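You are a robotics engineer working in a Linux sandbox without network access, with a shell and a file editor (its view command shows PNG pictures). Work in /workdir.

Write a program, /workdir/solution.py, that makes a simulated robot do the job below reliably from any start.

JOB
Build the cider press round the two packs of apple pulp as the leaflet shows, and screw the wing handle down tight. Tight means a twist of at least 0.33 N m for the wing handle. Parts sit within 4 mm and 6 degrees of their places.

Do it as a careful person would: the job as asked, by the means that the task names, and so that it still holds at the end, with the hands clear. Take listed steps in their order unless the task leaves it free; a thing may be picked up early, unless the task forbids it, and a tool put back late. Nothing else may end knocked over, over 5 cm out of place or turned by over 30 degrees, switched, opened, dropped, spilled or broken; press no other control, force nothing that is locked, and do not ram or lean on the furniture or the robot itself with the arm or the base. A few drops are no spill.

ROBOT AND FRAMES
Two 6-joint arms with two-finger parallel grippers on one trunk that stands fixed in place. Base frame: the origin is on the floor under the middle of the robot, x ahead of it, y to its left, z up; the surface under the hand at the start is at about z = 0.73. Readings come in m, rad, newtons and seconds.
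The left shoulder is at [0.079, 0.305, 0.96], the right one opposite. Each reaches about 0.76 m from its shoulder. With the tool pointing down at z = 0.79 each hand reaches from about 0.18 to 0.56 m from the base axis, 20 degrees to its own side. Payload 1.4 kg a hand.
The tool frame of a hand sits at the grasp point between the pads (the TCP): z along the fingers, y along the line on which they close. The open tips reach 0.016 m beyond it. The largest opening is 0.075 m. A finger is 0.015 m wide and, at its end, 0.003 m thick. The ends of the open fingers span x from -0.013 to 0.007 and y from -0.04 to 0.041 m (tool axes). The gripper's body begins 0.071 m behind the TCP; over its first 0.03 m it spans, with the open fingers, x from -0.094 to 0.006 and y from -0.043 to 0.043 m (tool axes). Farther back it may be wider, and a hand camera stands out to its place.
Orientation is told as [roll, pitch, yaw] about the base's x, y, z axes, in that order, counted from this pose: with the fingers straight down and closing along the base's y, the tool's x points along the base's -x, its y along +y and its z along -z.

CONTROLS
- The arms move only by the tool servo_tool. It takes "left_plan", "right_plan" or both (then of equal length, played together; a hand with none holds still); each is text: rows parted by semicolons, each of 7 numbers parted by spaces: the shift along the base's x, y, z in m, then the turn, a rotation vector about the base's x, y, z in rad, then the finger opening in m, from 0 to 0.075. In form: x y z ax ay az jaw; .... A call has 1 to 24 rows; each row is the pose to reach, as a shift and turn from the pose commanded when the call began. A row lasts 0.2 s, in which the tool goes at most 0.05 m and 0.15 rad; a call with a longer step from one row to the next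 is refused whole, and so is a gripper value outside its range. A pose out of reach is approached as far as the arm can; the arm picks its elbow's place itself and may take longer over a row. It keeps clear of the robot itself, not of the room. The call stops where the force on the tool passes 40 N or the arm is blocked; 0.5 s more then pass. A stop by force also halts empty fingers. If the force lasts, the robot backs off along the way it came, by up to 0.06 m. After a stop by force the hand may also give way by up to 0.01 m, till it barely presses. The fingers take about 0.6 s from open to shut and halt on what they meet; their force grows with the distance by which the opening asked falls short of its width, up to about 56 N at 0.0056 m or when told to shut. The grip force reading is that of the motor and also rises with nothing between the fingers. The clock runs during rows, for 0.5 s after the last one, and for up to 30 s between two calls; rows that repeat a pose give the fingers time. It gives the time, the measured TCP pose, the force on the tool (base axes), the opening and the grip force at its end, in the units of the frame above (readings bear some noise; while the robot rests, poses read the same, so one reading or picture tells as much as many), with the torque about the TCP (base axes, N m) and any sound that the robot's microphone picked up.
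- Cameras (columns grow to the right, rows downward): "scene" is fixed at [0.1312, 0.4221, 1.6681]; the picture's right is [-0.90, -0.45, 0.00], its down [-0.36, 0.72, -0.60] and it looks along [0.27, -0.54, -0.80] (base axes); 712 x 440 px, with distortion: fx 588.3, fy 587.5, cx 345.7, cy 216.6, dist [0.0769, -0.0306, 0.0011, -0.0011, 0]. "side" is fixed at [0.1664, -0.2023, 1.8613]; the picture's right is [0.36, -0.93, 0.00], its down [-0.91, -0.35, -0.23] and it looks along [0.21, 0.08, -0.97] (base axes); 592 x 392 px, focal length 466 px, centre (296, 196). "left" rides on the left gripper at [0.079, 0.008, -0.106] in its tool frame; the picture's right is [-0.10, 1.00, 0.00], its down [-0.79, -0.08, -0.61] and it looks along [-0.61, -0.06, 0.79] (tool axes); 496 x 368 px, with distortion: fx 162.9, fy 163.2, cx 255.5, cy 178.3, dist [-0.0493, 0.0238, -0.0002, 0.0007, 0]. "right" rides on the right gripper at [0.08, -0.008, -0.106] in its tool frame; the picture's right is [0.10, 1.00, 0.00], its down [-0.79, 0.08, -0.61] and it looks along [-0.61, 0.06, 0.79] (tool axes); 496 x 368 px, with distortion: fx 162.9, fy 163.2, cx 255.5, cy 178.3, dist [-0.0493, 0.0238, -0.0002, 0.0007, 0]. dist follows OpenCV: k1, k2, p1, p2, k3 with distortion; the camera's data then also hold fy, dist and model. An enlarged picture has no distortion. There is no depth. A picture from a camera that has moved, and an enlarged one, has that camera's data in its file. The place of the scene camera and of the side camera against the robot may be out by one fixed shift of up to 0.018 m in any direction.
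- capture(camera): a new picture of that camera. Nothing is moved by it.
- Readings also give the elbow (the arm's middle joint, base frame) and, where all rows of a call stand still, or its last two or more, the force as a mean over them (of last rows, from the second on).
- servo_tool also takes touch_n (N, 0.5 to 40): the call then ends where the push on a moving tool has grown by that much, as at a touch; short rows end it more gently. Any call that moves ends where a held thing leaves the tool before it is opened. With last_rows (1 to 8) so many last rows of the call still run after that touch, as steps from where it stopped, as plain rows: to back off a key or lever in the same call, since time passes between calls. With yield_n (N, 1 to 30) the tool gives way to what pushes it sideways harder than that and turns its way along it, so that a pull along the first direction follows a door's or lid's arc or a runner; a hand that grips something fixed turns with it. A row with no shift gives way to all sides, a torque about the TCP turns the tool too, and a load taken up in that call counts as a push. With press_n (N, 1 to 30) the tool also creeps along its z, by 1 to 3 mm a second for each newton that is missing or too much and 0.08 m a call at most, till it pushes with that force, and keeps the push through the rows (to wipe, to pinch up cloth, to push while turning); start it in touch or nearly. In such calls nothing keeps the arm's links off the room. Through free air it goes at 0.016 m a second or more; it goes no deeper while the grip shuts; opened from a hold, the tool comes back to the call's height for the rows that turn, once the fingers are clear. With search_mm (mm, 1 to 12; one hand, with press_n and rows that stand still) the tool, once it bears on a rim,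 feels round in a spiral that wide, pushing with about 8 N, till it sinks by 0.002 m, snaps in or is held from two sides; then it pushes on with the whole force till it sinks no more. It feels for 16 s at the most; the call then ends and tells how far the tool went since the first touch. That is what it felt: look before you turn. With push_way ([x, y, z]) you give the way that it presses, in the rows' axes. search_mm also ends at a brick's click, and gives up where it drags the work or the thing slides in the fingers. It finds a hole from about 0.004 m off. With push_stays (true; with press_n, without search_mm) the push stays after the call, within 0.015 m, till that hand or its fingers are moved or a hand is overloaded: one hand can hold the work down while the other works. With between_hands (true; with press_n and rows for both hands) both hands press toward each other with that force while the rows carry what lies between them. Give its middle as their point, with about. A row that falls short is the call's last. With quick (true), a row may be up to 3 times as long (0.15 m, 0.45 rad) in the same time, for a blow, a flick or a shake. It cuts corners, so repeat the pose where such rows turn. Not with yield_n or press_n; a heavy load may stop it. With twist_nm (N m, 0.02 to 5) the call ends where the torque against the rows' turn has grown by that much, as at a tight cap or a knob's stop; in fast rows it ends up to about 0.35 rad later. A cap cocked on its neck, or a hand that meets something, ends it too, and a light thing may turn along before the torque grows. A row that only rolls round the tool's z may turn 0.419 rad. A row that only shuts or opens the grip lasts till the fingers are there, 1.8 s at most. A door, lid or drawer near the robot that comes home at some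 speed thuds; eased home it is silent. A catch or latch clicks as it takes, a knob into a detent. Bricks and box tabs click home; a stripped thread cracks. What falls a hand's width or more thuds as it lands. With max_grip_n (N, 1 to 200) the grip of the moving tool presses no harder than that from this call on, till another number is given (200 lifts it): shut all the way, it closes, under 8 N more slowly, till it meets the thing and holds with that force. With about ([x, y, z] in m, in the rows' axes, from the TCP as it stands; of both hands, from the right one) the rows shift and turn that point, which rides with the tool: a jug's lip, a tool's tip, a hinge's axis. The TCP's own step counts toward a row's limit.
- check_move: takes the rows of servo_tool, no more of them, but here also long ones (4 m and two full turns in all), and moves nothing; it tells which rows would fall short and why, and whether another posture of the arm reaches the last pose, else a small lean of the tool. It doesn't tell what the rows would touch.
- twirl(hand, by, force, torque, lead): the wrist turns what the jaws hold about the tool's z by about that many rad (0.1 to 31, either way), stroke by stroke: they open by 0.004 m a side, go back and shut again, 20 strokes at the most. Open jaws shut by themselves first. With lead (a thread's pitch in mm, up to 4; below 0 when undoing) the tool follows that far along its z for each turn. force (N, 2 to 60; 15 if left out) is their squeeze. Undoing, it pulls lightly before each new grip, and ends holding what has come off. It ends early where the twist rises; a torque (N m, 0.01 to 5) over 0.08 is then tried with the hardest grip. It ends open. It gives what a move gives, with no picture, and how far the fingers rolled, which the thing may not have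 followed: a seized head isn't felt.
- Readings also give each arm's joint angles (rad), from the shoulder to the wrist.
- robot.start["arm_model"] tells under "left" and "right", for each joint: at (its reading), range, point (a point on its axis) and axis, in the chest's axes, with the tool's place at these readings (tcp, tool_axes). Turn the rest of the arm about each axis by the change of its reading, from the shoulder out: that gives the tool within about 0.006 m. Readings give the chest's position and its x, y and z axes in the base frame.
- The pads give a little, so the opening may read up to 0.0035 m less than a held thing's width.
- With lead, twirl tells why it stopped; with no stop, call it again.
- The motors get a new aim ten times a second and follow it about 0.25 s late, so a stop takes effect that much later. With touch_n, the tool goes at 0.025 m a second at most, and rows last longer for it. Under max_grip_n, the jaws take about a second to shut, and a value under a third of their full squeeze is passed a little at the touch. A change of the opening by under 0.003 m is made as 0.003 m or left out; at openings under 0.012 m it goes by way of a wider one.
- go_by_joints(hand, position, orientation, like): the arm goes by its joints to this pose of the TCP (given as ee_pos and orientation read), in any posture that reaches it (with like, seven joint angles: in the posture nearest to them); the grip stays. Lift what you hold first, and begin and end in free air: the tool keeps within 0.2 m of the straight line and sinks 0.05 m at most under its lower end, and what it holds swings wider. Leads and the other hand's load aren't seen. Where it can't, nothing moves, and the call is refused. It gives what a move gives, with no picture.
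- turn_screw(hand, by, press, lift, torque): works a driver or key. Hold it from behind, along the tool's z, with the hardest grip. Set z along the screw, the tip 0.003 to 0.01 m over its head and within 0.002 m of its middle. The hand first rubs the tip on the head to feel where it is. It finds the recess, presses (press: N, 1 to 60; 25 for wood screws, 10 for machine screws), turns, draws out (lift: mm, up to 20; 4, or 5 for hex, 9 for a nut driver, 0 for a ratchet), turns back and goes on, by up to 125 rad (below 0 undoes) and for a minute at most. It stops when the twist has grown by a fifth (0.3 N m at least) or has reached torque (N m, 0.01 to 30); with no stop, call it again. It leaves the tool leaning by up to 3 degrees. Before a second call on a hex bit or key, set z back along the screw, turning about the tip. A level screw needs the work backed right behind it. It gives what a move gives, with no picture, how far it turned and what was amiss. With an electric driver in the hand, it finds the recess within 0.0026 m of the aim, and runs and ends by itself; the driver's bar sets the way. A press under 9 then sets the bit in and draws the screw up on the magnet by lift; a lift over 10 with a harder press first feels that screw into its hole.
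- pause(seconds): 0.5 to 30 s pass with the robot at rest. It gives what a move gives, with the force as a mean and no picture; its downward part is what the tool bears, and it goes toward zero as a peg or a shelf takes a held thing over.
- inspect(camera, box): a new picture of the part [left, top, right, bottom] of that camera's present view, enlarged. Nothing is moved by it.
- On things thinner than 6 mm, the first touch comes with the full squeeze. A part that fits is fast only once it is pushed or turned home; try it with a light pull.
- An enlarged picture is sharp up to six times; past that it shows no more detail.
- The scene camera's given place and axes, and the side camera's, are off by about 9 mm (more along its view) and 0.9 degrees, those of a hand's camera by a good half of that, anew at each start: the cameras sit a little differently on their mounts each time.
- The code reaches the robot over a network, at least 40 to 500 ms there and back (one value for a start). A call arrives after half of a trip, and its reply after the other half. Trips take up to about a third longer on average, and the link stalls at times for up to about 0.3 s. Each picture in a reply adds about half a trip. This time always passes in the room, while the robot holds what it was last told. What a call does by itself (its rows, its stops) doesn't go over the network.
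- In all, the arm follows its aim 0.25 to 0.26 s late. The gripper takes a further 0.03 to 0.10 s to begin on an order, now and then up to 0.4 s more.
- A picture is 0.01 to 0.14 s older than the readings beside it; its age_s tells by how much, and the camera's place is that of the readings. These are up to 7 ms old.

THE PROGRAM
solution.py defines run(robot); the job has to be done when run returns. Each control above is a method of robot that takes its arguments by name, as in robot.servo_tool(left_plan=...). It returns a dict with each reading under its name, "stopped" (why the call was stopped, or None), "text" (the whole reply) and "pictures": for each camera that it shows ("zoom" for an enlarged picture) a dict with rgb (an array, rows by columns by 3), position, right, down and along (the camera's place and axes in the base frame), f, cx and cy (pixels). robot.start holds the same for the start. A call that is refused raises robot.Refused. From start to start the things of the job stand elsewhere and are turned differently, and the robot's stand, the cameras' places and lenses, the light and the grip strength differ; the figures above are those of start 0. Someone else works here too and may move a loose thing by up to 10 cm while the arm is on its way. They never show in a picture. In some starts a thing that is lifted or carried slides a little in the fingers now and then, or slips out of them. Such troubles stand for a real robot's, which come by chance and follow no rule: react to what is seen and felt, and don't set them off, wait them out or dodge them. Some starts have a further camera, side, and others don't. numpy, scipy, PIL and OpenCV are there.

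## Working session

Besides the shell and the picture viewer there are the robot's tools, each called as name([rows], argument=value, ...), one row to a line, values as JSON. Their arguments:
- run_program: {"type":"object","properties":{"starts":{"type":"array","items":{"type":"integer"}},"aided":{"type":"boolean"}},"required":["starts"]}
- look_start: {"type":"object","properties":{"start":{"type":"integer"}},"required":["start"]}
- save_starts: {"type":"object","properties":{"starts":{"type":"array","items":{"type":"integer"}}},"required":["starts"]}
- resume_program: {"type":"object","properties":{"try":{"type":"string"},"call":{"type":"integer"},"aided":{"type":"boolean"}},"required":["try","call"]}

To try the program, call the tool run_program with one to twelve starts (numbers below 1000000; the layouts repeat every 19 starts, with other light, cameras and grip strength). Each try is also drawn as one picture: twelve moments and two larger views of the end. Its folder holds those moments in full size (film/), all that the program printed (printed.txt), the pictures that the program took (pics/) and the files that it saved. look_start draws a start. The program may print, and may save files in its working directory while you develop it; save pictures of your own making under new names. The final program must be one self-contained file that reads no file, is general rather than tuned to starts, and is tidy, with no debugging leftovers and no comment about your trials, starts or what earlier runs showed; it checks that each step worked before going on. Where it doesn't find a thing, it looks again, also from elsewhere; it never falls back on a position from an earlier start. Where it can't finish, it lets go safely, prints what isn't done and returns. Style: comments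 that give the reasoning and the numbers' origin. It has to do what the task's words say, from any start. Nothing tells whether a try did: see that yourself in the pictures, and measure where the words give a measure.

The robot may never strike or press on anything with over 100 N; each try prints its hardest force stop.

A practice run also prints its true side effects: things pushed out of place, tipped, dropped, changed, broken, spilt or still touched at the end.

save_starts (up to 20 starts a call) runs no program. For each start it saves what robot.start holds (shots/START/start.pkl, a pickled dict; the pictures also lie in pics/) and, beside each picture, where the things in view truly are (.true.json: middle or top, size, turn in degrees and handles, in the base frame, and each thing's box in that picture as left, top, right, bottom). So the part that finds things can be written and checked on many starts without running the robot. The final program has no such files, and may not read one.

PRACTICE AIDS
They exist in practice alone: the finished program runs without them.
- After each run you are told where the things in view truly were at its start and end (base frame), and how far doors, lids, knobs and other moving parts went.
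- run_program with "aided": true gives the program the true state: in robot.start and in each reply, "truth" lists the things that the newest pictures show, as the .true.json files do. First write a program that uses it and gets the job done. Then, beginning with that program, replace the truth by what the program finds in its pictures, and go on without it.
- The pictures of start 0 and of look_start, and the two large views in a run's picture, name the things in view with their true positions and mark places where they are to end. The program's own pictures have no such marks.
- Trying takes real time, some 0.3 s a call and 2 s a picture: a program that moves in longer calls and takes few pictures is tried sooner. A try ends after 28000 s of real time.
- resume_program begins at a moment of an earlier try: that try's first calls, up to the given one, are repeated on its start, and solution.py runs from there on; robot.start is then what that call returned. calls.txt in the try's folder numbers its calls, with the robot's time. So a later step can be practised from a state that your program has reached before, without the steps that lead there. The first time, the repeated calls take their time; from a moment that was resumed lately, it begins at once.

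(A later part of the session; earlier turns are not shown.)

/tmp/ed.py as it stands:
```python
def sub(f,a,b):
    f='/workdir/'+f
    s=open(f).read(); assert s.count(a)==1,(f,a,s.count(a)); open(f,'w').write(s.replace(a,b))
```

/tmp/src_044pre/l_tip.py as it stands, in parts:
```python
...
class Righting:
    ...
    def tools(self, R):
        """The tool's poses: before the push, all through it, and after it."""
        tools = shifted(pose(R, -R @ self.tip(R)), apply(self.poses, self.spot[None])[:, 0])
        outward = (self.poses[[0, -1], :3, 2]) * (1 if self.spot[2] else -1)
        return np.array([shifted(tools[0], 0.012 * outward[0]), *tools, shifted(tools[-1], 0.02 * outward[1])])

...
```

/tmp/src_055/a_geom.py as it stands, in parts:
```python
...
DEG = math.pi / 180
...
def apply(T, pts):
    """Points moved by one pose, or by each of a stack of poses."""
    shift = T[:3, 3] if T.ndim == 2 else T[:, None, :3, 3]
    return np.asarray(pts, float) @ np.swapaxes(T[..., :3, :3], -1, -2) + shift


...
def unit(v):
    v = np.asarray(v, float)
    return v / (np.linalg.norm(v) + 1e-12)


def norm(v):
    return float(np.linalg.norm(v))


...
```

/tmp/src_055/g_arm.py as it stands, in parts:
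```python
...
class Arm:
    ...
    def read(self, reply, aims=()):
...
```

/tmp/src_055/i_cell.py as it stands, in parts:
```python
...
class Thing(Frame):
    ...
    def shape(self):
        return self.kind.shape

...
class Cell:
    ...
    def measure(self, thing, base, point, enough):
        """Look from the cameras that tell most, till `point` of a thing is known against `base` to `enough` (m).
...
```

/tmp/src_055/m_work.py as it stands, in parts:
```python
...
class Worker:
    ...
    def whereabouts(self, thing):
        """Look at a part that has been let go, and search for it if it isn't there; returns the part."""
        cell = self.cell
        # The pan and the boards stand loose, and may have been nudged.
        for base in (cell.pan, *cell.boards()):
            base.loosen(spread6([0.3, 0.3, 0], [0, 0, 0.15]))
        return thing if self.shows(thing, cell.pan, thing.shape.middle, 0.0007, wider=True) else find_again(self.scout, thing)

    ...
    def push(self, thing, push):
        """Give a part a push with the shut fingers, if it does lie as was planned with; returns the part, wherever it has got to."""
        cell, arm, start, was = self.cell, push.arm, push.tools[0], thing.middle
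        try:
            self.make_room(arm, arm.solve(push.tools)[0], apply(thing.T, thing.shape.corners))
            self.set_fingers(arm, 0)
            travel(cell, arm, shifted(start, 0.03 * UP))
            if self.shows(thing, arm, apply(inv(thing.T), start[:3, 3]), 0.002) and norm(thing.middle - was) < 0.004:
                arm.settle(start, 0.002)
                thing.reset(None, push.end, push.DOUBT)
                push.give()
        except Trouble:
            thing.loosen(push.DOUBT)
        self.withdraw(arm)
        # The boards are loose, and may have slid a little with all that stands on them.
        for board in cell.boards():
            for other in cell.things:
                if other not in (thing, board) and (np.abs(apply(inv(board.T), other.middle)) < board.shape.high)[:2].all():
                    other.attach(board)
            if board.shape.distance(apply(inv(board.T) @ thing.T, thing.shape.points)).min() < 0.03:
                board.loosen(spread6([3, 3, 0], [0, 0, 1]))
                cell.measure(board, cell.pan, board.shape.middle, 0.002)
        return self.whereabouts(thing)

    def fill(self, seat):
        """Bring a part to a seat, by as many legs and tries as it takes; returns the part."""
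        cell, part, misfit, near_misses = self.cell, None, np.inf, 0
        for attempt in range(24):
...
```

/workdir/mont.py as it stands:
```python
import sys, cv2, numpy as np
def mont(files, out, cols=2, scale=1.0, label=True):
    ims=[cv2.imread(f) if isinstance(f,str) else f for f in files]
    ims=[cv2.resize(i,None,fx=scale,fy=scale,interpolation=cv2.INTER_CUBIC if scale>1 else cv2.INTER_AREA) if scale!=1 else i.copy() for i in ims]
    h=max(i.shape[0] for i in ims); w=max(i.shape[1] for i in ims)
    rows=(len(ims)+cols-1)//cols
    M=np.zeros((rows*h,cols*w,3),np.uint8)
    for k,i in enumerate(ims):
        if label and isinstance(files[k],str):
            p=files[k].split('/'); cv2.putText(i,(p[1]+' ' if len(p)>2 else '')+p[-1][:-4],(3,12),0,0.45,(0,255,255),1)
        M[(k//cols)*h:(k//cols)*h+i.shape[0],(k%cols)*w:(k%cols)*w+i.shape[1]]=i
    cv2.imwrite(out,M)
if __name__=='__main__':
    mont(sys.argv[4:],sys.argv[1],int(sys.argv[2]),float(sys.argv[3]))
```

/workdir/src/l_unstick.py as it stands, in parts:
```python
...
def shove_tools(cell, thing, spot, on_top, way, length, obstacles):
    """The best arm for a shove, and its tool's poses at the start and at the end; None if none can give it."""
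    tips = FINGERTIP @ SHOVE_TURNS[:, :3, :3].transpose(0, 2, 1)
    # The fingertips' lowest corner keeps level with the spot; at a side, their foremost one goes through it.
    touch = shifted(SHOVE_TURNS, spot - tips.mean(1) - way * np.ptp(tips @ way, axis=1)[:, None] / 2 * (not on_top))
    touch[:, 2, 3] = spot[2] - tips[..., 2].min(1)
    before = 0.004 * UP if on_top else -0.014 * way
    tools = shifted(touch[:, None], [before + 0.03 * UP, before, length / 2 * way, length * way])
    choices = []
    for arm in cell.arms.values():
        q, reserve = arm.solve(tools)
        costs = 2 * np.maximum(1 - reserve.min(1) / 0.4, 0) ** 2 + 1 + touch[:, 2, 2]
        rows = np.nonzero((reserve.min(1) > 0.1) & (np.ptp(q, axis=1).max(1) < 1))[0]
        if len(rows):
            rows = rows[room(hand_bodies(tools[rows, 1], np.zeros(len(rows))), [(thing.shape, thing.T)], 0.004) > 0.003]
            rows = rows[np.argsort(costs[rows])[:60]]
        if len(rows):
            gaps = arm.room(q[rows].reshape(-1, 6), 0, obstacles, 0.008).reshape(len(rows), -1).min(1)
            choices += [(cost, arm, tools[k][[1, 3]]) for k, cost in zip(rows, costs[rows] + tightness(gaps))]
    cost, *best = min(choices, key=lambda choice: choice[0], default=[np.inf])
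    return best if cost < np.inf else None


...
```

```bash
cd /workdir && W=200 ./lg 052_start91 'PLAN|pushed|moved' | head -60; cat src/g_arm.py
```

```text
 55 PLAN pack 0 left w37 z84: [0.27 0.41] e89 o22 d0 c0.0 > [0.46 0.17] e89 o22 d5 c0.5 SEAT  3s
 84 TROUBLE hunted pack moved [   1.1   53.  -113.9] to [0.487 0.299 0.756] up [-0.98  0.1   0.17] t 205.1
 84 PLAN pack 0 left w37 z84: [0.28 0.51] e37 o22 d0 c0.0 > [0.46 0.18] e37 o22 d1 c0.2 SEAT  8s
121 PLAN none pack [(array([0.487, 0.299, 0.756]), array([-0.98,  0.1 ,  0.17]))]
121 PLAN push TROUBLE Shove 0.0 None left pack [0.487 0.299 0.756] [-0.98  0.1   0.17] tool [ 0.  0. -1.] by [-26.9  10.8   0. ] want [0.473 0.305 0.75 ] [-11.41  -0.11   0.31]
135 TROUBLE over: same moved [13.9 -4.7  6.4] up [-0.98  0.1   0.18]
135 TROUBLE pushed to [0.487 0.3   0.756] [-0.98  0.1   0.18] off [11.74 -0.07  0.47] 346.2
135 PLAN none pack [(array([0.487, 0.3  , 0.756]), array([-0.98,  0.1 ,  0.18]))]
135 PLAN push TROUBLE Shove 0.0 None left pack [0.487 0.3   0.756] [-0.98  0.1   0.18] tool [ 0.31  0.   -0.95] by [-41.4  15.    0. ] want [0.46  0.313 0.75 ] [-11.74   0.39  -3.62]
148 TROUBLE over: same moved [ 24.3 -11.5   9.6] up [-1.    0.04  0.09]
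148 TROUBLE pushed to [0.484 0.301 0.76 ] [-1.    0.04  0.09] off [ 5.58 -0.54  0.91] 401.5
148 PLAN none pack [(array([0.484, 0.301, 0.76 ]), array([-1.  ,  0.04,  0.09]))]
148 PLAN push TROUBLE Shove 0.0 None left pack [0.484 0.301 0.76 ] [-1.    0.04  0.09] tool [ 0.    0.31 -0.95] by [-63.8  37.4   0. ] want [0.445 0.304 0.75 ] [-5.55 -1.24 35.33]
166 TROUBLE over: same moved [42.2 -1.1  6.3] up [-0.98  0.08  0.17]
166 TROUBLE pushed to [0.487 0.303 0.756] [-0.98  0.08  0.17] off [ 10.82   2.9  -28.16] 457.5
166 PLAN none pack [(array([0.487, 0.303, 0.756]), array([-0.98,  0.08,  0.17]))]
166 PLAN push TROUBLE Shove 0.0 None left pack [0.487 0.303 0.756] [-0.98  0.08  0.17] tool [ 0.27  0.15 -0.95] by [-40.4  17.5   0. ] want [0.465 0.301 0.75 ] [-11.    -1.61  14.83]
179 TROUBLE over: same moved [19.9 -8.3  1.9] up [-0.99 -0.02 -0.11]
179 TROUBLE pushed to [0.485 0.293 0.752] [-0.99 -0.02 -0.11] off [ -6.18   0.51 -11.72] 513.8
179 PLAN none pack [(array([0.485, 0.293, 0.752]), array([-0.99, -0.02, -0.11]))]
179 PLAN push TROUBLE Shove 0.0 None left pack [0.485 0.293 0.752] [-0.99 -0.02 -0.11] tool [ 0.  0. -1.] by [-76.9  44.9   0. ] want [0.427 0.303 0.75 ] [ 6.24  0.92 37.84]
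213 TROUBLE hunted pack moved [60.9 -0.5  6.1] to [0.488 0.302 0.756] up [-0.98  0.06  0.18] t 611.1
213 TROUBLE over: found anew moved [60.9 -0.5  6.1] up [-0.98  0.06  0.18]
213 TROUBLE pushed to [0.488 0.302 0.756] [-0.98  0.06  0.18] off [ 10.53   3.31 -37.2 ] 611.1
213 PLAN none pack [(array([0.488, 0.302, 0.756]), array([-0.98,  0.06,  0.18]))]
213 PLAN push TROUBLE Shove 0.0 None left pack [0.488 0.302 0.756] [-0.98  0.06  0.18] tool [ 0.15  0.27 -0.95] by [-39.1  20.2   0. ] want [0.468 0.302 0.75 ] [-10.79  -1.43  17.36]
228 TROUBLE over: same moved [20.1  1.1  6. ] up [-0.98  0.06  0.18]
228 TROUBLE pushed to [0.488 0.303 0.756] [-0.98  0.06  0.18] off [ 10.78   1.74 -13.  ] 670.1
228 PLAN none pack [(array([0.488, 0.303, 0.756]), array([-0.98,  0.06,  0.18]))]
228 PLAN push TROUBLE Shove 0.0 None left pack [0.488 0.303 0.756] [-0.98  0.06  0.18] tool [ 0.  0. -1.] by [-39.1  20.1   0. ] want [0.464 0.305 0.75 ] [-10.76  -1.9   14.6 ]
244 TROUBLE over: same moved [25.3 -2.3  6.5] up [-0.98  0.04  0.17]
244 TROUBLE pushed to [0.49  0.303 0.756] [-0.98  0.04  0.17] off [ 10.02   0.85 -14.62] 727.8
244 PLAN none pack [(array([0.49 , 0.303, 0.756]), array([-0.98,  0.04,  0.17]))]
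244 PLAN push TROUBLE Shove 0.0 None left pack [0.49  0.303 0.756] [-0.98  0.04  0.17] tool [ 0.27  0.15 -0.95] by [-56.5  17.    0. ] want [0.449 0.304 0.75 ] [-10.02  -0.9   15.11]
257 TROUBLE over: same moved [ 36.2 -10.5  -0.8] up [-0.99  0.08 -0.12]
257 TROUBLE pushed to [0.485 0.294 0.749] [-0.99  0.08 -0.12] off [ -6.07   5.73 -19.57] 783.0
257 PLAN none pack [(array([0.485, 0.294, 0.749]), array([-0.99,  0.08, -0.12]))]
257 PLAN push TROUBLE Shove 0.0 None left pack [0.485 0.294 0.749] [-0.99  0.08 -0.12] tool [ 0.31  0.   -0.95] by [-40.8  16.4   0. ] want [0.457 0.304 0.75 ] [ 5.08 -6.57  1.64]
272 TROUBLE over: same moved [14.4  9.3  5.4] up [-0.98  0.1   0.15]
272 TROUBLE pushed to [0.471 0.313 0.755] [-0.98  0.1   0.15] off [ 10.19   1.89 -12.36] 837.9
272 PLAN none pack [(array([0.471, 0.313, 0.755]), array([-0.98,  0.1 ,  0.15]))]
272 PLAN push TROUBLE Shove 0.0 None left pack [0.471 0.313 0.755] [-0.98  0.1   0.15] tool [ 0.  0. -1.] by [-59.9  43.4   0. ] want [0.438 0.316 0.75 ] [-9.72 -4.05 36.45]
301 TROUBLE hunted pack moved [ 4.1 -8.3 -8.6] to [0.471 0.313 0.756] up [-0.98  0.09  0.15] t 920.6
301 TROUBLE over: found anew moved [33.7 -2.9  5.6] up [-0.98  0.09  0.15]
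301 TROUBLE pushed to [0.471 0.313 0.756] [-0.98  0.09  0.15] off [  9.57   3.65 -32.46] 920.6
301 PLAN none pack [(array([0.471, 0.313, 0.756]), array([-0.98,  0.09,  0.15]))]
301 PLAN push TROUBLE Shove 0.0 None left pack [0.471 0.313 0.756] [-0.98  0.09  0.15] tool [ 0.  0. -1.] by [-65.7  34.1   0. ] want [0.432 0.312 0.75 ] [-9.55 -3.74 33.47]
333 TROUBLE hunted pack moved [39.9  1.   5.4] to [0.472 0.313 0.755] up [-0.98  0.08  0.16] t 1011.1
333 TROUBLE over: found anew moved [39.9  1.   5.4] up [-0.98  0.08  0.16]
333 TROUBLE pushed to [0.472 0.313 0.755] [-0.98  0.08  0.16] off [  9.79   3.12 -33.  ] 1011.1
333 PLAN none pack [(array([0.472, 0.313, 0.755]), array([-0.98,  0.08,  0.16]))]
333 PLAN push TROUBLE Shove 0.0 None left pack [0.472 0.313 0.755] [-0.98  0.08  0.16] tool [ 0.  0. -1.] by [-129.4   34.8    0. ] want [0.376 0.305 0.75 ] [-9.34 -4.74 51.43]
366 TROUBLE hunted pack moved [95.3  7.7  5.4] to [0.472 0.312 0.755] up [-0.99  0.08  0.14] t 1104.9
366 TROUBLE over: found anew moved [95.3  7.7  5.4] up [-0.99  0.08  0.14]
366 TROUBLE pushed to [0.472 0.312 0.755] [-0.99  0.08  0.14] off [  8.59   4.87 -51.31] 1104.9
366 PLAN none pack [(array([0.472, 0.312, 0.755]), array([-0.99,  0.08,  0.14]))]
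366 PLAN push TROUBLE Shove 0.0 None left pack [0.472 0.312 0.755] [-0.99  0.08  0.14] tool [ 0.  0. -1.] by [-130.9   28.4    0. ] want [0.371 0.302 0.75 ] [-8.75 -4.43 45.94]
402 TROUBLE hunted pack moved [85.4  7.9  5.3] to [0.457 0.31  0.755] up [-0.99  0.04  0.16] t 1208.7
402 TROUBLE over: found anew moved [85.4  7.9  5.3] up [-0.99  0.04  0.16]
402 TROUBLE pushed to [0.457 0.31  0.755] [-0.99  0.04  0.16] off [  8.88   2.84 -30.88] 1208.7
# ---------------------------------------------------------------------- arms
class Trouble(Exception):
    """A step did not go as planned."""


def room(bodies, obstacles, cap=0.012):
    """For each pose of the moving bodies, the least gap to the obstacles, up to `cap`."""
    boxes = np.array([apply(T, shape.corners) for shape, T in obstacles])
    # The robot itself stops an arm that comes within about 15 mm of the other.
    berths = np.array([0.015 * (shape in MARGINS) for shape, _ in obstacles])
    gaps = np.full(len(bodies[0][1]), cap)
    for shape, poses in bodies:
        extra, box = MARGINS.get(shape, 0.0) + berths, apply(poses, shape.corners)
        lows, highs = boxes.min(1) - cap - extra[:, None], boxes.max(1) + cap + extra[:, None]
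        near = ((box.min(1)[:, None] < highs) & (box.max(1)[:, None] > lows)).all(2)
        for k in np.nonzero(near.any(0))[0]:
            rows = np.nonzero(near[:, k] & (gaps > 0))[0]
            if len(rows):
                gaps[rows] = np.minimum(gaps[rows], clearance(shape, poses[rows], *obstacles[k], cap + extra[k]) - extra[k])
    return gaps


class Arm:
    """One arm: where its tool truly is, and moves to true poses.

    The true joint angles are the read ones plus fixed offsets (the task gives 2
    to 6 degrees at the tool) plus a sag in proportion to the weight's lever about
    each joint; the swivel, which no weight bears on, lags by its backlash instead.
    The whole arm also stands a little shifted and tilted. What is left
    is play, a twist of the tool that fades as it moves. The read angles in turn
    trail the aim as springs do, and by their friction.
    """

    PLAY = spread6(0.9, 0.17)
    GIVE = 1 / np.array([80, 80, 80, 11, 10, 10])    # rad per N m, from how far the joints trail under a known weight
    FRICTION = np.array([2, 5.5, 3.3, 2.5, 3.1, 2.4]) / 1000    # rad, half of what a joint's lag changes by as it turns back
    HAND_WEIGHT, HAND_CENTRE, BACKLASH = 9.0, np.array([-0.028, 0, -0.1]), 0.002

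    def __init__(self, robot, belief, hand):
        self.robot, self.belief, self.hand = robot, belief, hand
        # Offsets, sags, play and stand; means and spreads are from fitting this model to pictures of the pan.
        self.errors = np.r_[np.zeros(6), self.BACKLASH, 0.03, 0.01, 0.05, 0.11, 0.1, np.zeros(12)]
        offsets, sags = [0.012, 0.015, 0.015, 0.065, 0.04, 0.04], [0.0006, 0.015, 0.025, 0.04, 0.04, 0.07]
        self.trim, self.swivel = np.zeros(6), 0.0
        self.slot = belief.enrol(self, np.r_[offsets, sags, self.PLAY, spread6(4, [0.3, 0.7, 0.05])])
        self.foot = pose(None, [SWIVEL_X, SIDE[hand] * SWIVEL_Y, SHOULDER_Z])
        self.reading = self.held = None
        self.load = 0.0, np.zeros(3)    # the weight that the tool bears, and its centre
        self.read(robot.start)
        self.aim, self.jaw = self.reading, 0.075
        # At the start the TCP is only millimetres off its reading, so the shift all but cancels the offsets there.
        mix = np.eye(24)
        mix[18:21, :6] = -(adjoint(pose(None, -self.T[:3, 3])) @ joint_twists(hand, self.q))[:3]
        belief.cov[self.slot, self.slot] = mix @ belief.cov[self.slot, self.slot] @ mix.T

    def read(self, reply, aims=()):
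        self.posture = list(reply[self.hand + "_joint angles"])
        self.angles = joints_of(self.hand, self.posture)
        turn = Rotation.from_euler("xyz", reply[self.hand + "_orientation"]).as_matrix()
        # The pose and the joint angles are read with separate noise, so their mean is better than either.
        reading = blend(pose(turn @ TOOL_DOWN, reply[self.hand + "_ee_pos"]), fk(self.hand, self.angles), 0.4)
        self.opening = reply[self.hand + "_finger_gap"]
        self.force, self.torque = (np.array(reply[self.hand + key]) for key in ("_wrist_force", "_wrist_torque"))
        if self.reading is not None:
            shift, turn = gap(self.reading, reading)
            keep = math.exp(-norm(shift) / 0.08 - norm(turn) / 0.4 - 0.06 * (norm(shift) > 0.00025))
            play, cov = slice(self.slot.start + 12, self.slot.start + 18), self.belief.cov
            self.errors[12:18] *= keep
            cov[play] *= keep
            cov[:, play] *= keep
            cov[play, play] += np.diag(self.PLAY ** 2) * (1 - keep ** 2)
        self.reading = reading
        self.swing(ik(self.hand, np.array([*aims, reading]))[0][:, 0])
        self.levers = self.levers_at(self.angles)
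        self.residue = inv(fk(self.hand, self.angles)) @ reading
        self.correct(0)

    def swing(self, angles):
        """Follow the swivel's outer side through the motor's angles; it only moves once the backlash is taken up."""
        for angle in [*angles[np.abs(angles - angles[-1]) > 0.015], angles[-1]]:
            self.swivel = np.clip(self.swivel, angle - self.BACKLASH, angle + self.BACKLASH)
        self.slack = (self.swivel - angles[-1]) / self.BACKLASH

    def torques(self, q, force, point, twist=np.zeros(3)):
        """The joint torques with which `point` (tool frame) exerts a force and a twist (base axes)."""
        return joint_twists(self.hand, q).T @ np.r_[force, np.cross(apply(fk(self.hand, q), point), force) + twist]

    def levers_at(self, q):
        weight, centre = self.load
        levers = self.torques(q, -UP, self.HAND_CENTRE) + self.torques(q, -UP * weight / self.HAND_WEIGHT, centre)
        return np.r_[self.slack, levers[1:]]

    def correct(self, errors):
        self.errors = self.errors + errors
        self.q = self.angles + self.errors[:6] + self.errors[6:12] * self.levers
        self.stand = nudged(self.foot, self.errors[18:]) @ inv(self.foot)
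        self.T = nudged(self.tool_at(self.q) @ self.residue, self.errors[12:18])

    def jacobian(self):
        J, twists = np.zeros((6, len(self.belief.cov))), adjoint(self.stand) @ joint_twists(self.hand, self.q)
        J[:, self.slot] = np.c_[twists, twists * self.levers, adjoint(self.T), adjoint(self.stand @ self.foot)]
        return J

    def tool_at(self, q):
        return self.stand @ fk(self.hand, q)

    def solve(self, T):
        """The true joint angles for true tool poses, and their reserve."""
        return ik(self.hand, inv(self.stand) @ T, self.q - self.angles)

    def bodies(self, q=None, opening=None, tool=None):
        """Shapes and poses of the fingers, palm, camera and limbs, now or at other joint angles."""
        frames = self.stand @ links(self.hand, self.q if q is None else q)
        if tool is None:
            tool = self.T if q is None else frames[..., 6, :, :]
        return (hand_bodies(tool, self.opening if opening is None else opening)
                + [(shape, frames[..., joint, :, :]) for joint, shape in LIMBS])

    def room(self, q, opening, obstacles, cap, load=None):
        """For each posture, the least gap to the obstacles and to the arm's own root; `load` is a shape and its grip."""
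        bodies = self.bodies(q, np.broadcast_to(opening, len(q)))
        carried = [(load[0], bodies[2][1] @ load[1])] if load else []
        gaps = room(bodies + carried, obstacles, cap)
        for shape, poses in bodies[:4] + carried:
            for own in ((SHOULDER, self.stand @ links(self.hand, q)[:, 0]), bodies[4]):
                gaps = np.minimum(gaps, clearance(shape, poses, *own, cap))
        return gaps

    def command(self, q):
        """The joint aims that, but for friction, hold the load at the true angles q."""
        read = q - self.errors[:6] - self.errors[6:12] * self.levers_at(q - (self.q - self.angles))
        return read + self.GIVE * self.torques(q, UP * self.load[0], self.load[1])

    def aim_for(self, T, force=np.zeros(3), point=np.zeros(3), twist=np.zeros(3)):
        """The aim that has the tool at the true pose T, pushing with `force` at `point` and twisting."""
        q = self.solve(T)[0]
        return fk(self.hand, self.command(q) + self.trim + self.GIVE * self.torques(q, force, point, twist))

    def retrim(self):
        """In free air, put down to friction whatever the tool now trails its aim."""
        self.trim = np.clip(ik(self.hand, self.aim)[0] - self.command(self.solve(self.T)[0]), -0.04, 0.04)

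    def stale_trim(self):
        """The share of the trim that the last move's friction left, and that goes once the joints turn again."""
        return 0.65 * np.clip(self.trim, -2 * self.FRICTION, 2 * self.FRICTION)

    def run(self, aims):
        """Command a row for each of `aims`; returns why it stopped, or None."""
        for k in range(0, len(aims), 24):
            rows = [np.r_[np.concatenate(gap(self.aim, T)), self.jaw] for T in aims[k:k + 24]]
            plan = "; ".join(" ".join(f"{value:.5f}" for value in row) for row in rows)
            reply = self.robot.servo_tool(**{self.hand + "_plan": plan})
            self.read(reply, [] if reply["stopped"] else aims[k:k + 24])
            stopped = reply["stopped"] or ("out of reach" if f"{self.hand} hand out of reach" in reply["text"] else None)
            if stopped:
                self.anchor()
                return stopped
            self.aim = aims[k:k + 24][-1]
        return None

    def anchor(self):
        """Command the pose that the tool has: rows count from the commanded pose, which a stop leaves unknown."""
        self.aim, self.trim = self.reading, np.zeros(6)
        turn = Rotation.from_matrix(self.aim[:3, :3] @ TOOL_DOWN.T).as_euler("xyz")
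        with contextlib.suppress(self.robot.Refused):
            self.read(self.robot.go_by_joints(hand=self.hand, position=self.aim[:3, 3].tolist(),
                                              orientation=turn.tolist(), like=self.posture))

    def paced(self, aims, pace):
        """Rows from the present aim through `aims`, of at most `pace` m and 4 rad a metre of it, easing in and out."""
        aims = [self.aim, *aims]
        steps = [max(norm(d) / pace, norm(w) / min(0.14, 4 * pace + 0.02), 1e-6)
                 for d, w in map(gap, aims, aims[1:])]
        marks = np.r_[0, np.cumsum(steps)]
        n = math.ceil(marks[-1] + (1.0 if marks[-1] > 1 else 0))
        speed = np.ones(n)
        speed[[0, -1]] = 0.5 if n > 2 else 1
        rows = []
        for mark in np.cumsum(speed) / speed.sum() * marks[-1]:
            k = min(np.searchsorted(marks, mark) - 1, len(steps) - 1)
            rows.append(blend(aims[k], aims[k + 1], (mark - marks[k]) / steps[k]))
        return rows

    def move(self, aims, pace):
        # The wrist still creeps for some tenths of a second, which would spoil the next picture.
        stopped = self.run(self.paced(aims, pace) + [aims[-1]] * 2)
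        if stopped:
            raise Trouble(f"the {self.hand} arm was stopped: {stopped}")

    def follow(self, path, haste):
        """Go through true joint angles in free air; the less the haste, the less it cuts corners."""
        self.trim = np.zeros(6)
        self.move([fk(self.hand, self.command(q)) for q in path], haste * (0.03 if self.held else 0.042))

    def line(self, T, pace=0.015):
        """Go straight to the true pose T."""
        shift, turn = gap(self.T, T)
        n, steps = 1 + int(norm(shift) / 0.03 + norm(turn) / 0.2), self.solve(T)[0] - self.q
        # A joint that turns lags the way it now goes.
        self.trim += (1 - np.exp(-np.abs(steps) / 0.01)) * (self.FRICTION * np.sign(steps) - self.stale_trim())
        self.move([self.aim_for(blend(self.T, T, (k + 1) / n)) for k in range(n)], pace)

    def settle(self, T, within=0.0012, point=np.zeros(3)):
        """Go straight to T in free air, and on till `point` (tool frame) is `within` of its place."""
        # The joints stick and slip, so after four tries it makes do with less.
        for enough in [within] * 4 + [max(within, 0.002)] * 2 + [0.004]:
            self.retrim()
            if norm(apply(self.T, point) - apply(T, point)) < enough and norm(gap(self.T, T)[1]) < 8 * enough:
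                break
            self.line(T)
        if norm(apply(self.T, point) - apply(T, point)) > 0.005:
            raise Trouble(f"something holds the {self.hand} hand back")

    def fingers(self, opening):
        self.jaw = min(0.075, max(0.0, opening))
        self.run([self.aim] * 2)

    def release(self):
        """Count the hand as empty."""
        if self.held:
            self.held.attach(None)
        self.held, self.load = None, (0.0, np.zeros(3))
```

```bash
cd /workdir && W=170 ./lg 052_start91 'PLAN push|pushed' | sed -n 27,36p; sed -n 1,60p devlib.py; ls runs/052_start91/*.pkl | head -40 | xargs -n1 basename | tr '\n' ' '; sed -n 125,135p runs/052_start91/calls.txt | cut -c1-150
```

```text
402 PLAN push TROUBLE Shove 0.0 None left pack [0.457 0.31  0.755] [-0.99  0.04  0.16] tool [ 0.  0. -1.] by [-133.7    8.6    0. ] want [0.348 0.293 0.75 ] [-8.8  -3.2  
422 TROUBLE pushed to [0.411 0.298 0.753] [-0.96 -0.29 -0.06] off [ -0.21 -17.18 -23.65] 1270.3
422 PLAN push TROUBLE Shove 0.0 None left pack [0.411 0.298 0.753] [-0.96 -0.29 -0.06] tool [ 0.  0. -1.] by [-132.2  -21.6    0. ] want [0.301 0.264 0.75 ] [-0.21 17.21 
444 TROUBLE pushed to [0.302 0.282 0.753] [-0.99  0.05  0.1 ] off [  4.92   4.33 -26.42] 1344.6
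444 PLAN push TROUBLE Shove 0.0 None left pack [0.302 0.282 0.753] [-0.99  0.05  0.1 ] tool [-0.27  0.15 -0.95] by [-32.1 -30.1   0. ] want [0.282 0.26  0.75 ] [-5.65 -3.
459 TROUBLE pushed to [0.277 0.257 0.75 ] [-1.    0.01 -0.  ] off [-0.12  0.41 -5.43] 1400.7
459 PLAN push TROUBLE Righting None False left pack [0.277 0.257 0.75 ] [-1.    0.01 -0.  ] tool [-0.    0.42 -0.91] by [10.5 12.3 -0. ] want [0.282 0.278 0.75 ] [0.  0. 
481 TROUBLE pushed to [0.288 0.283 0.751] [-0.99  0.16  0.04] off [ 2.22  8.89 -1.49] 1454.8
481 PLAN push TROUBLE Righting None True left pack [0.288 0.283 0.751] [-0.99  0.16  0.04] tool [-0.01  0.42 -0.91] by [ -4.2 125.2  95.9] want [0.286 0.344 0.785] [-89.9
513 TROUBLE pushed to [0.274 0.35  0.786] [-0.    0.04 -1.  ] off [-2.2   1.98  4.07] 1527.6
import pickle,glob,json,sys,os
for _f in sorted(glob.glob('/workdir/src/*.py')): exec(compile(open(_f).read(),_f,'exec'))
exec(open('/workdir/exp/ckpt.py').read())
from mont import mont
np.set_printoptions(precision=4,suppress=True,linewidth=170)
def loadpics(run):
    log,pics=pickle.load(open(glob.glob(f'/workdir/runs/{run}*/log.pkl')[0],'rb'))
    for p in pics: p['rgb']=cv2.imdecode(p['png'],1)
    return log,pics
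def samples(v,shape,T,occ=(),idx=None):
    """T: part in camera frame"""
    eye=inv(T)[:3,3]; P,Dn,ids,sharp=shape.outline(eye)
    Pc=apply(T,P); px=v.project(Pc); t=v.project(Pc+1e-4*Dn@T[:3,:3].T)-px; L=np.linalg.norm(t,axis=1)
    n=(t/(L[:,None]+1e-12))[:,::-1]*[-1,1]
    if idx is None:
        Ps=apply(T,sharp); dist=np.linalg.norm(Ps,axis=1)
        ok=v.inside(px)&(Pc[:,2]>0.02)&(L>0.25e-4*v.focal[0]/Pc[:,2])
        for sh,To in [(shape,T)]+list(occ):
            Ti=inv(To); ok&=sh.depth(Ti[:3,3],(Ps/dist[:,None])@Ti[:3,:3].T,0.0006)>dist-0.0012
        idx=np.nonzero(ok)[0]
    return Pc[idx],px[idx],n[idx],idx
def jac(v,Pc,c):
    px=v.project(Pc); J=[]
    for k in range(6):
        e=np.eye(3)[k%3]*1e-6
        J.append((v.project(Pc+(e if k<3 else np.cross(e,Pc-c)))-px)/1e-6)
    return np.stack(J,-1)
def bump(T,d,c): return shifted(turned(T,d[3:],c),d[:3])
def match1(v,px,n,sig):
    off,s=v.edges_near(px,n,int(2.5*sig+2)); w=s*np.exp(-0.5*(off/sig)**2); k=w.argmax(1); r=np.arange(len(px))
    return off[r,k],w[r,k]
def refine(v,shape,T,sigs=(6,4,3,2,1.5,1.2,1.2),occ=(),prior=(0.02,0.2)):
    for sig in sigs:
        Pc,px,n,_=samples(v,shape,T,occ)
        if len(px)<10: return T,0
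        c=Pc.mean(0); J=np.einsum('nij,ni->nj',jac(v,Pc,c),n); r,w=match1(v,px,n,sig)
        T=bump(T,np.linalg.solve(J.T@(J*w[:,None])/sig**2+np.diag(np.repeat(prior,3)**-2.),J.T@(w*r)/sig**2),c)
    return T,w.mean()
def draw(v,items,scale=1.0,label='',occ=(),gamma=1.0):
    im=cv2.resize((255*(v.rgb[:,:,::-1]/255.)**gamma).astype(np.uint8),None,fx=scale,fy=scale,interpolation=cv2.INTER_CUBIC)
    for k,(sh,T) in enumerate(items):
        Pc,px,n,_=samples(v,sh,T,[x for j,x in enumerate(items) if j!=k]+list(occ))
        for p in (px+.5)*scale-.5: cv2.circle(im,(int(round(p[0]*16)),int(round(p[1]*16))),8,(0,255,0),-1,cv2.LINE_AA,4)
    cv2.putText(im,label,(3,15),0,0.6,(0,255,255),2); return im
def rectify(v,T,o,a,b,ext,res=0.0002,grid=0.01,gamma=0.7):
    """T part in camera; plane o+s*a+t*b; ext=(s0,s1,t0,t1); t upward in picture"""
    s=np.arange(ext[0],ext[1],res); t=np.arange(ext[3],ext[2],-res); S,Tt=np.meshgrid(s,t)
    P=np.array(o)+S[...,None]*np.array(a)+Tt[...,None]*np.array(b)
    im=cv2.remap(v.rgb[:,:,::-1].copy(),v.project(apply(T,P)).astype(np.float32),None,cv2.INTER_CUBIC)
    im=(255*(im/255.)**gamma).astype(np.uint8); ov=im.copy()
    for g in np.arange(np.ceil(ext[0]/grid),ext[1]/grid):
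        x=int(round((g*grid-ext[0])/res)); cv2.line(ov,(x,0),(x,9999),(255,255,0),1); cv2.putText(im,'%d'%round(g*grid*1000),(x+1,10),0,0.35,(255,255,255))
    for g in np.arange(np.ceil(ext[2]/grid),ext[3]/grid):
        y=int(round((ext[3]-g*grid)/res)); cv2.line(ov,(0,y),(9999,y),(255,255,0),1); cv2.putText(im,'%d'%round(g*grid*1000),(1,y-1),0,0.35,(255,255,255))
    return cv2.addWeighted(im,0.7,ov,0.3,0)
def truth(s):
    d={}
    for f in glob.glob(f'/workdir/shots/{s}/pics/*.true.json'):
        for t in json.load(open(f))['things']: d[(t['name'],tuple(t['centre']))]=t
    return list(d.values())
ck1017.pkl ck1046.pkl ck1060.pkl ck1106.pkl ck1123.pkl ck1170.pkl ck1185.pkl ck121.pkl ck1252.pkl ck1264.pkl ck1307.pkl ck55.pkl ck556.pkl ck607.pkl ck621.pkl ck662.pkl ck694.pkl ck70.pkl ck711.pkl ck791.pkl ck824.pkl ck861.pkl ck876.pkl ck929.pkl ck964.pkl ck977.pkl rec.pkl 125 332.6 s servo_tool
126 334.2 s servo_tool
127 336.6 s servo_tool
128 338.8 s servo_tool
129 341.4 s servo_tool
130 344.1 s servo_tool
131 346.2 s servo_tool
132 346.7 s inspect
133 347.6 s inspect
134 348.5 s inspect
135 349.4 s inspect
```

```bash
cd /workdir && cat > /tmp/e2.py <<'E'
exec(open('/tmp/ed.py').read())
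sub('src/l_unstick.py','''    choices = []
    while len(choices) < 12''','''    for place, way in cell.jams:
        costs += 0.025 * (norm(place - thing.middle) < 0.02) * (ways[push] @ way > math.cos(15 * DEG))
    choices = []
    while len(choices) < 12''')
sub('src/m_work.py','''                cell.measure(board, cell.pan, board.shape.middle, 0.002)
        return self.whereabouts(thing)
''','''                cell.measure(board, cell.pan, board.shape.middle, 0.002)
        thing = self.whereabouts(thing)
        if norm(thing.middle - was) < 0.3 * norm(apply(push.end, thing.shape.middle) - was):
            cell.jams.append((was, unit((push.tools[-1] - start)[:3, 3])))
        return thing
''')
E
python3 /tmp/e2.py; cat src/i_cell.py | sed -n 1,75p; cat exp/ckpt.py; grep -n "def begin" -A25 exp/wbase.py; cut -c1-190 /tmp/s5a.txt | tail -n +13
```

```text
# ------------------------------------------------------------- the workplace
class Thing(Frame):
    def __init__(self, belief, kind, parent, local, spread):
        super().__init__(belief, parent, local, spread)
        self.kind, self.fitted = kind, False

    @property
    def shape(self):
        return self.kind.shape

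    @property
    def name(self):
        return self.kind.name

    @property
    def middle(self):
        return apply(self.T, self.shape.middle)


class Cell:
    """The robot, its cameras and the things before it, as far as they are known."""

    def __init__(self, robot):
        self.robot, self.belief, self.kinds = robot, Belief(), part_kinds()
        self.arms = {hand: Arm(robot, self.belief, hand) for hand in SIDE}
        self.cameras = {name: Camera(self.belief, name, picture, self.arms.get(name))
                        for name, picture in robot.start["pictures"].items()}
        self.things, self.pan = [], None
        # The table, and the plate and post of the robot's own stand.
        self.fixtures = [(box_shape(0.17, 1.2, -1.2, 1.2, 0.6, TABLE_Z, step=0.5), np.eye(4)),
                         (box_shape(-0.2, 0.168, -0.428, 0.428, 0.8, 0.883, step=0.02), np.eye(4)),
                         (box_shape(-0.17, -0.07, -0.05, 0.05, 0.875, 1.7, step=0.03), np.eye(4))]

    def add(self, kind, parent, local, spread):
        self.things.append(Thing(self.belief, self.kinds[kind], parent, local, spread))
        return self.things[-1]

    def forget(self, thing):
        if thing in self.things:
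            self.things.remove(thing)
            self.belief.retire(thing)

    @contextlib.contextmanager
    def keeping_over(self, pts):
        """For the while, have the hands keep out of the box round the points; it reaches far down, so that the way out is upward."""
        self.fixtures.append((box_shape(*np.c_[pts.min(0) - 0.5 * UP, pts.max(0)].ravel(), step=0.1), np.eye(4)))
        try:
            yield
        finally:
            del self.fixtures[-1]

    def other(self, arm):
        return next(a for a in self.arms.values() if a is not arm)

    def boards(self):
        return [t for t in self.things if t.name in ("board", "rack", "full rack")]

    def rack(self):
        return next(t for t in self.things if t.name == "rack")

    def front(self):
        """The table begins at about this x: 50 to 70 mm before the boards."""
        return min((apply(t.T, t.shape.corners)[:, 0].min() for t in self.boards()), default=0.24) - 0.06

    def screens(self, camera, but=None):
        """All that may hide something from a camera or in a shot, in its frame."""
        bodies = [(t.shape, t.T) for t in self.things if t is not but and not isinstance(t.parent, Arm)]
        bodies += camera.robot_then if isinstance(camera, Shot) else self.robot_before(camera)
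        to_camera = inv(camera.T)
        return [(shape, to_camera @ T) for shape, T, *owner in bodies + self.fixtures[1:3] if owner != [but]]

    def robot_before(self, camera):
        """The arms and what they hold, but for the camera's own housing."""
        bodies = [(arm.held.shape, arm.held.T, arm.held) for arm in self.arms.values() if arm.held]
        for arm in self.arms.values():
import pickle,copyreg,zlib
def _mine(c): return isinstance(c,type) and globals().get(c.__name__) is c and c.__module__==Arm.__module__
def _blank(c): return c.__new__(c)
def _view(d):
    v=View.__new__(View); v.__dict__.update(d); v.rgb=cv2.imdecode(v.rgb,1); v.colour=colour_of(v.rgb); return v
def _named(kinds):
    d={'cls:'+k:v for k,v in globals().items() if _mine(v)}
    d.update({'PALM':PALM,'SH':SHOULDER,'STALK':STALK,'F1':FINGERS[1],'F-1':FINGERS[-1],**{'L%d'%j:s for j,s in LIMBS}})
    for k,v in kinds.items(): d['kind:'+k]=v; d['shape:'+k]=v.shape
    d['kinds']=kinds; d['robot']=globals().get('REC'); return d
class _Call:
    def __init__(s,f): s.f=f
    def __call__(s,*a): return s.f(*a)
_CALLS={'blank':_Call(_blank),'view':_Call(_view)}
def save(name,obj,cell):
    ids={id(v):k for k,v in {**_named(cell.kinds),**_CALLS}.items() if v is not None}
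    class P(pickle.Pickler):
        def persistent_id(s,o): return ids.get(id(o))
        def reducer_override(s,o):
            if type(o) is View: return _CALLS['view'],({**o.__dict__,'fields':{},'colour':None,'rgb':cv2.imencode('.png',o.rgb)[1]},)
            if _mine(type(o)): return _CALLS['blank'],(type(o),),o.__dict__
            return NotImplemented
    with open(name,'wb') as f: P(f).dump(obj)
_KINDS=[]
def load(name):
    if not _KINDS: _KINDS.append(part_kinds())
    d={**_named(_KINDS[0]),**_CALLS}
    class U(pickle.Unpickler):
        def persistent_load(s,k): return d.get(k)
    return U(open(name,'rb')).load()
42:def begin(robot):
43-    if robot.start['time_s']>0: return resume()
44-    c=Cell(robot); sc=Scout(c); sc.set_out(); return Worker(c,sc),leaflet_steps()
45-def checkpoint(w,steps): save('ck%d.pkl'%REC.n,(w,steps),w.cell); log('CHECKPOINT')
46-
47-wrap_method(Worker,'recover',before=lambda w,arm,thing: log('TROUBLE',str(sys.exc_info()[1])[:90],'held',bool(arm.held),'gap',mm(arm.opening),'at',np.round(thing.middle,3),'t',REC.last['time_s']))
48-_where=Worker.whereabouts
49-def whereabouts(self,thing):
50-    was=thing.middle; r=_where(self,thing)
51-    if r is not thing or norm(r.middle-was)>0.006: log('TROUBLE over:','same' if r is thing else 'found anew','moved',mm(r.middle-was),'up',np.round(r.T[2,:3],2))
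52-    return r
53-Worker.whereabouts=whereabouts
54-_fa=find_again
55-def find_again(scout,thing,guesses=()):
56-    was=thing.middle; r=_fa(scout,thing,guesses); log('TROUBLE hunted',r.name,'moved',mm(r.middle-was),'to',np.round(r.middle,3),'up',np.round(r.T[2,:3],2),'t',REC.last['time_s']); return r
57-wrap_method(Hunt,'best',after=lambda r,h,sc,name,g,spot: log('TROUBLE  rating %.2f'%r[0],name,len(h.shots),np.round(apply(r[1],h.cell.kinds[name].shape.middle),3),np.round(r[1][2,:3],2)))
58-wrap_method(Worker,'push',before=lambda w,th,p: log('PLAN push TROUBLE',type(p).__name__,getattr(p,'press',None),getattr(p,'square',None),p.arm.hand,th.name,np.round(th.middle,3),np.round(th.T[2,:3],2),'tool',np.round(p.tools[0][:3,2],2),'by',mm((p.tools[-1]-p.tools[0])[:3,3]),'want',np.round(apply(p.end,th.shape.middle),3),dg(gap(th.T,p.end)[1])),after=lambda r,w,th,p: log('TROUBLE pushed to',np.round(r.middle,3),np.round(r.T[2,:3],2),'off',dg(gap(p.end,r.T)[1]),REC.last['time_s']))
59-_WATCH=[]
60-def _moved(r,arm,*a):
61-    if _WATCH:
62-        tip=apply(arm.T,Handle.TIP)-_WATCH[0].wing.T[:3,3]; a=math.atan2(tip[1],tip[0])
63-        log('wing push at %.0f r %.1f z %.1f'%(a/DEG,1000*norm(tip[:2]),1000*tip[2]),'F',np.round(arm.force@rz(a),1))
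64-wrap_method(Arm,'move',after=_moved)
65-for _n in ('crank','tighten'): wrap_method(Handle,_n,before=lambda h,*a:_WATCH.append(h),after=lambda r,h,*a:_WATCH.clear())
66-wrap_method(Handle,'choose_push',after=lambda r,h: log('WING push',r[0].hand,np.round(r[1][:3,2],2),np.round(r[1][:3,0],2),'point',mm(r[2]),'dir',np.round(-r[3][:2,1],2)))
67-def _located(r,h):
```

```bash
cd /workdir && cat > /tmp/e3.py <<'E'
exec(open('/tmp/ed.py').read())
sub('src/i_cell.py','''        self.things, self.pan = [], None
''','''        self.things, self.pan = [], None
        self.jams = []    # the places and ways of pushes that moved nothing
''')
E
python3 /tmp/e3.py; echo 'Cell.jams=[]' >> exp/ckpt.py; echo "052_start91 121" > resume.txt; echo 1 > count.txt; ./mk.sh exp/w2.py; cut -c1-190 /tmp/s5a.txt | tail -n +13
```

```text
(no output)
```

resume_program(try="052_start91", call=121)

```text
start 91: the program ran to its end; ended at 1891 s after 472 calls; force stops 0; side effects: none; picture: runs/057_start91/film.png
truly, at the start (base frame, m): press pan middle [0.427, 0.149, 0.838], turned -89.0 degrees; oak stave middle [0.515, 0.475, 0.796], turned -90.0 degrees; oak stave middle [0.515, 0.385, 0.796], turned -90.0 degrees; oak stave middle [0.46, 0.475, 0.796], turned -90.0 degrees; oak stave middle [0.46, 0.385, 0.796], turned -90.0 degrees; oak stave middle [0.405, 0.475, 0.796], turned -90.0 degrees; oak stave middle [0.405, 0.385, 0.796], turned -90.0 degrees; oak stave middle [0.35, 0.475, 0.796], turned -90.0 degrees; oak stave middle [0.35, 0.385, 0.796], turned -90.0 degrees; pack of apple pulp middle [0.289, 0.541, 0.786], turned 72.0 degrees; half round plate middle [0.356, -0.09, 0.757], turned -89.0 degrees; pack of apple pulp middle [0.253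, 0.424, 0.786], turned 137.0 degrees; half round plate middle [0.359, -0.202, 0.757], turned -89.0 degrees; basket hoop middle [0.471, -0.113, 0.759], turned -89.0 degrees; bridge block middle [0.49, -0.226, 0.751], turned -89.0 degrees; thrust collar middle [0.288, -0.222, 0.746], turned -89.0 degrees
truly, at the end (base frame, m): press pan middle [0.427, 0.149, 0.838], turned -89.0 degrees; oak stave middle [0.513, 0.478, 0.796], turned -90.0 degrees; oak stave middle [0.513, 0.388, 0.796], turned -90.0 degrees; oak stave middle [0.458, 0.478, 0.796], turned -90.0 degrees; oak stave middle [0.459, 0.39, 0.796], turned -90.0 degrees; oak stave middle [0.403, 0.478, 0.796], turned -90.0 degrees; oak stave middle [0.403, 0.388, 0.796], turned -90.0 degrees; oak stave middle [0.348, 0.478, 0.796], turned -90.0 degrees; oak stave middle [0.348, 0.388, 0.796], turned -90.0 degrees; pack of apple pulp middle [0.469, 0.151, 0.807], turned -89.0 degrees; half round plate middle [0.356, -0.09, 0.757], turned -89.0 degrees; pack of apple pulp middle [0.471, 0.303, 0.757], turned -1.0 degrees; half round plate middle [0.359, -0.202, 0.757], turned -89.0 degrees; basket hoop middle [0.471, -0.113, 0.759], turned -89.0 degrees; bridge block middle [0.49, -0.226, 0.751], turned -89.0 degrees; thrust collar middle [0.288, -0.222, 0.746], turned -89.0 degrees
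Traceback (most recent call last):
  File "solution.py", line 3405, in run
    try: main(REC,s)
         ~~~~^^^^^^^
  File "solution.py", line 3487, in main
    w.fill(steps[0][0]); steps[0].pop(0)
    ~~~~~~^^^^^^^^^^^^^
  File "solution.py", line 3136, in fill
    raise Trouble(f"no {seat.name} could be brought to its place")
<run_path>.Trouble: no pack could be brought to its place
```

```bash
cd /workdir; W=200 ./lg 057_start91 'PLAN push|pushed' | sed 's/PLAN push TROUBLE Shove 0.0 None//; s/TROUBLE pushed//' | cut -c1-150 | awk 'NR%2==1{a=$0;next}{print a}' | sed 's/pack//' | cut -c1-135; cut -c1-190 /tmp/s5a.txt | tail -n +13 | grep '|'
```

```text
121  left  [0.487 0.299 0.756] [-0.98  0.1   0.17] tool [ 0.31  0.   -0.95] by [-49.4  32.3   0. ] want [0.456 0.301 0.75 ] [-11.22  -2
139  left  [0.491 0.296 0.756] [-1.   -0.01  0.04] tool [ 0.15  0.27 -0.95] by [-28.1   7.3   0. ] want [0.477 0.296 0.75 ] [-2.21  1.1
153  left  [0.489 0.3   0.756] [-0.98  0.07  0.18] tool [ 0.27  0.15 -0.95] by [-28.8  -3.3   0. ] want [0.475 0.301 0.75 ] [-10.85   0
166  left  [0.486 0.299 0.756] [-0.98  0.08  0.17] tool [ 0.71  0.   -0.71] by [ 14.5 -25.1   0. ] want [0.491 0.295 0.75 ] [-10.7   -1
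180  left  [0.488 0.297 0.756] [-0.98  0.01  0.18] tool [ 0.53  0.   -0.85] by [ 25.2 -14.3   0. ] want [0.496 0.297 0.75 ] [-10.19   2
193  left  [0.502 0.296 0.756] [-0.98  0.01  0.18] tool [ 0.    0.31 -0.95] by [-40.2 -17.9   0. ] want [0.481 0.296 0.75 ] [-10.07   1
207  left  [0.493 0.283 0.751] [-0.99  0.02 -0.1 ] tool [ 0.31  0.   -0.95] by [-72.4  51.8   0. ] want [0.429 0.309 0.75 ] [ 5.69 -1.9
239  left  [0.495 0.296 0.755] [-0.99  0.04  0.17] tool [ 0.31  0.   -0.95] by [-86.8  19.6   0. ] want [0.421 0.311 0.75 ] [-9.9   0.1
258  left  [0.4   0.344 0.779] [-0.85  0.    0.53] tool [ 0.  0. -1.] by [ -55.7 -121.9    0. ] want [0.338 0.245 0.75 ] [-31.96   5.31
266  left  [0.4   0.343 0.78 ] [-0.84  0.    0.55] tool [-0.15  0.27 -0.95] by [-116.8  -22.7    0. ] want [0.309 0.306 0.75 ] [-32.32 
279  left  [0.404 0.365 0.787] [-0.71 -0.04  0.7 ] tool [ 0.    0.71 -0.71] by [-43.9   3.5   0. ] want [0.374 0.366 0.758] [-44.64   1
287  left  [0.404 0.366 0.787] [-0.71 -0.05  0.7 ] tool [ 0.15 -0.27 -0.95] by [-22.9 -17.7   0. ] want [0.394 0.355 0.757] [-44.73   1
300  left  [0.406 0.367 0.788] [-0.59 -0.03  0.8 ] tool [-0.15  0.27 -0.95] by [-85.9 -23.3   0. ] want [0.341 0.37  0.784] [ 35.99  -8
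328  left  [0.495 0.295 0.755] [-0.98  0.03  0.17] tool [ 0.46 -0.26 -0.85] by [27.2 -9.9  0. ] want [0.505 0.297 0.75 ] [-9.96 -0.44  
342  left  [0.512 0.294 0.756] [-0.99  0.02  0.17] tool [ 0.31  0.   -0.95] by [-54.1  23.6   0. ] want [0.469 0.306 0.75 ] [-9.75 -0.4
357  left  [0.503 0.296 0.756] [-0.96 -0.23  0.17] tool [ 0.  0. -1.] by [-118.6    9.3    0. ] want [0.4  0.31 0.75] [-7.68 14.97 -8.8
390  left  [0.482 0.3   0.757] [-0.95 -0.25  0.19] tool [ 0.  0. -1.] by [-71.8  17.8   0. ] want [0.424 0.306 0.75 ] [-12.48  13.11  1
420  left  [0.471 0.302 0.757] [-0.94 -0.28  0.2 ] tool [ 0.  0. -1.] by [-117.4   19.3    0. ] want [0.374 0.298 0.75 ] [-15.99  12.52
453  left  [0.471 0.302 0.757] [-0.94 -0.28  0.19] tool [ 0.  0. -1.] by [-134.     2.7    0. ] want [0.358 0.286 0.75 ] [-15.69  12.67
487  left  [0.47  0.302 0.757] [-0.94 -0.29  0.19] tool [ 0.  0. -1.] by [-26.4 -12.    0. ] want [0.457 0.299 0.75 ] [-11.14  17.34  -
501  left  [0.468 0.302 0.757] [-0.94 -0.28  0.19] tool [ 0.  0. -1.] by [-133.9    6.     0. ] want [0.349 0.299 0.75 ] [-13.28  15.06
535  left  [0.468 0.302 0.757] [-0.95 -0.25  0.2 ] tool [ 0.  0. -1.] by [-132.4   20.9    0. ] want [0.353 0.304 0.75 ] [-14.76  11.12
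566  left  [0.466 0.302 0.757] [-0.93 -0.31  0.2 ] tool [ 0.  0. -1.] by [-22.2 -18.7   0. ] want [0.459 0.3   0.75 ] [-10.13  19.22 -1
579  left  [0.465 0.301 0.757] [-0.96 -0.22  0.19] tool [ 0.31  0.   -0.95] by [27.4 -9.6  0. ] want [0.477 0.302 0.75 ] [-10.68  12.83
205 77_458_plate [ 0.558 -0.111  0.745] up [-0.84 -0.   -0.54] table | tumble after 1 192s
216 77_490_plate [ 0.309 -0.098  0.745] up [-0.84  0.   -0.54] table | tumble after 0 178s
556 83_458_plate [0.586 0.017 0.748] up [ 0.84  0.   -0.54] table | tumble after 5 240s
875 85_419_plate [ 0.592 -0.035  0.746] up [-0.85 -0.01 -0.53] table | tumble after 0 188s
376 79_450_plate [ 0.492 -0.107  0.75 ] up [-0.9  -0.28 -0.34] table | tumble after 0 294s
1357 80_631_hoop [ 0.62  -0.178  0.754] up [ 0.    0.06 -1.  ] board | tumble after 0 13s
3 76_166_stave [ 0.596 -0.11   0.763] up [0.86 0.05 0.51] table | 2 legs 5.4 after 2 32s
55 76_345_stave [ 0.653 -0.203  0.736] up [1. 0. 0.] table | 2 legs 9.0 after 7 385s
674 84_370_stave [ 0.619 -0.11   0.736] up [ 1. -0.  0.] table | FAIL after 8 88s
```

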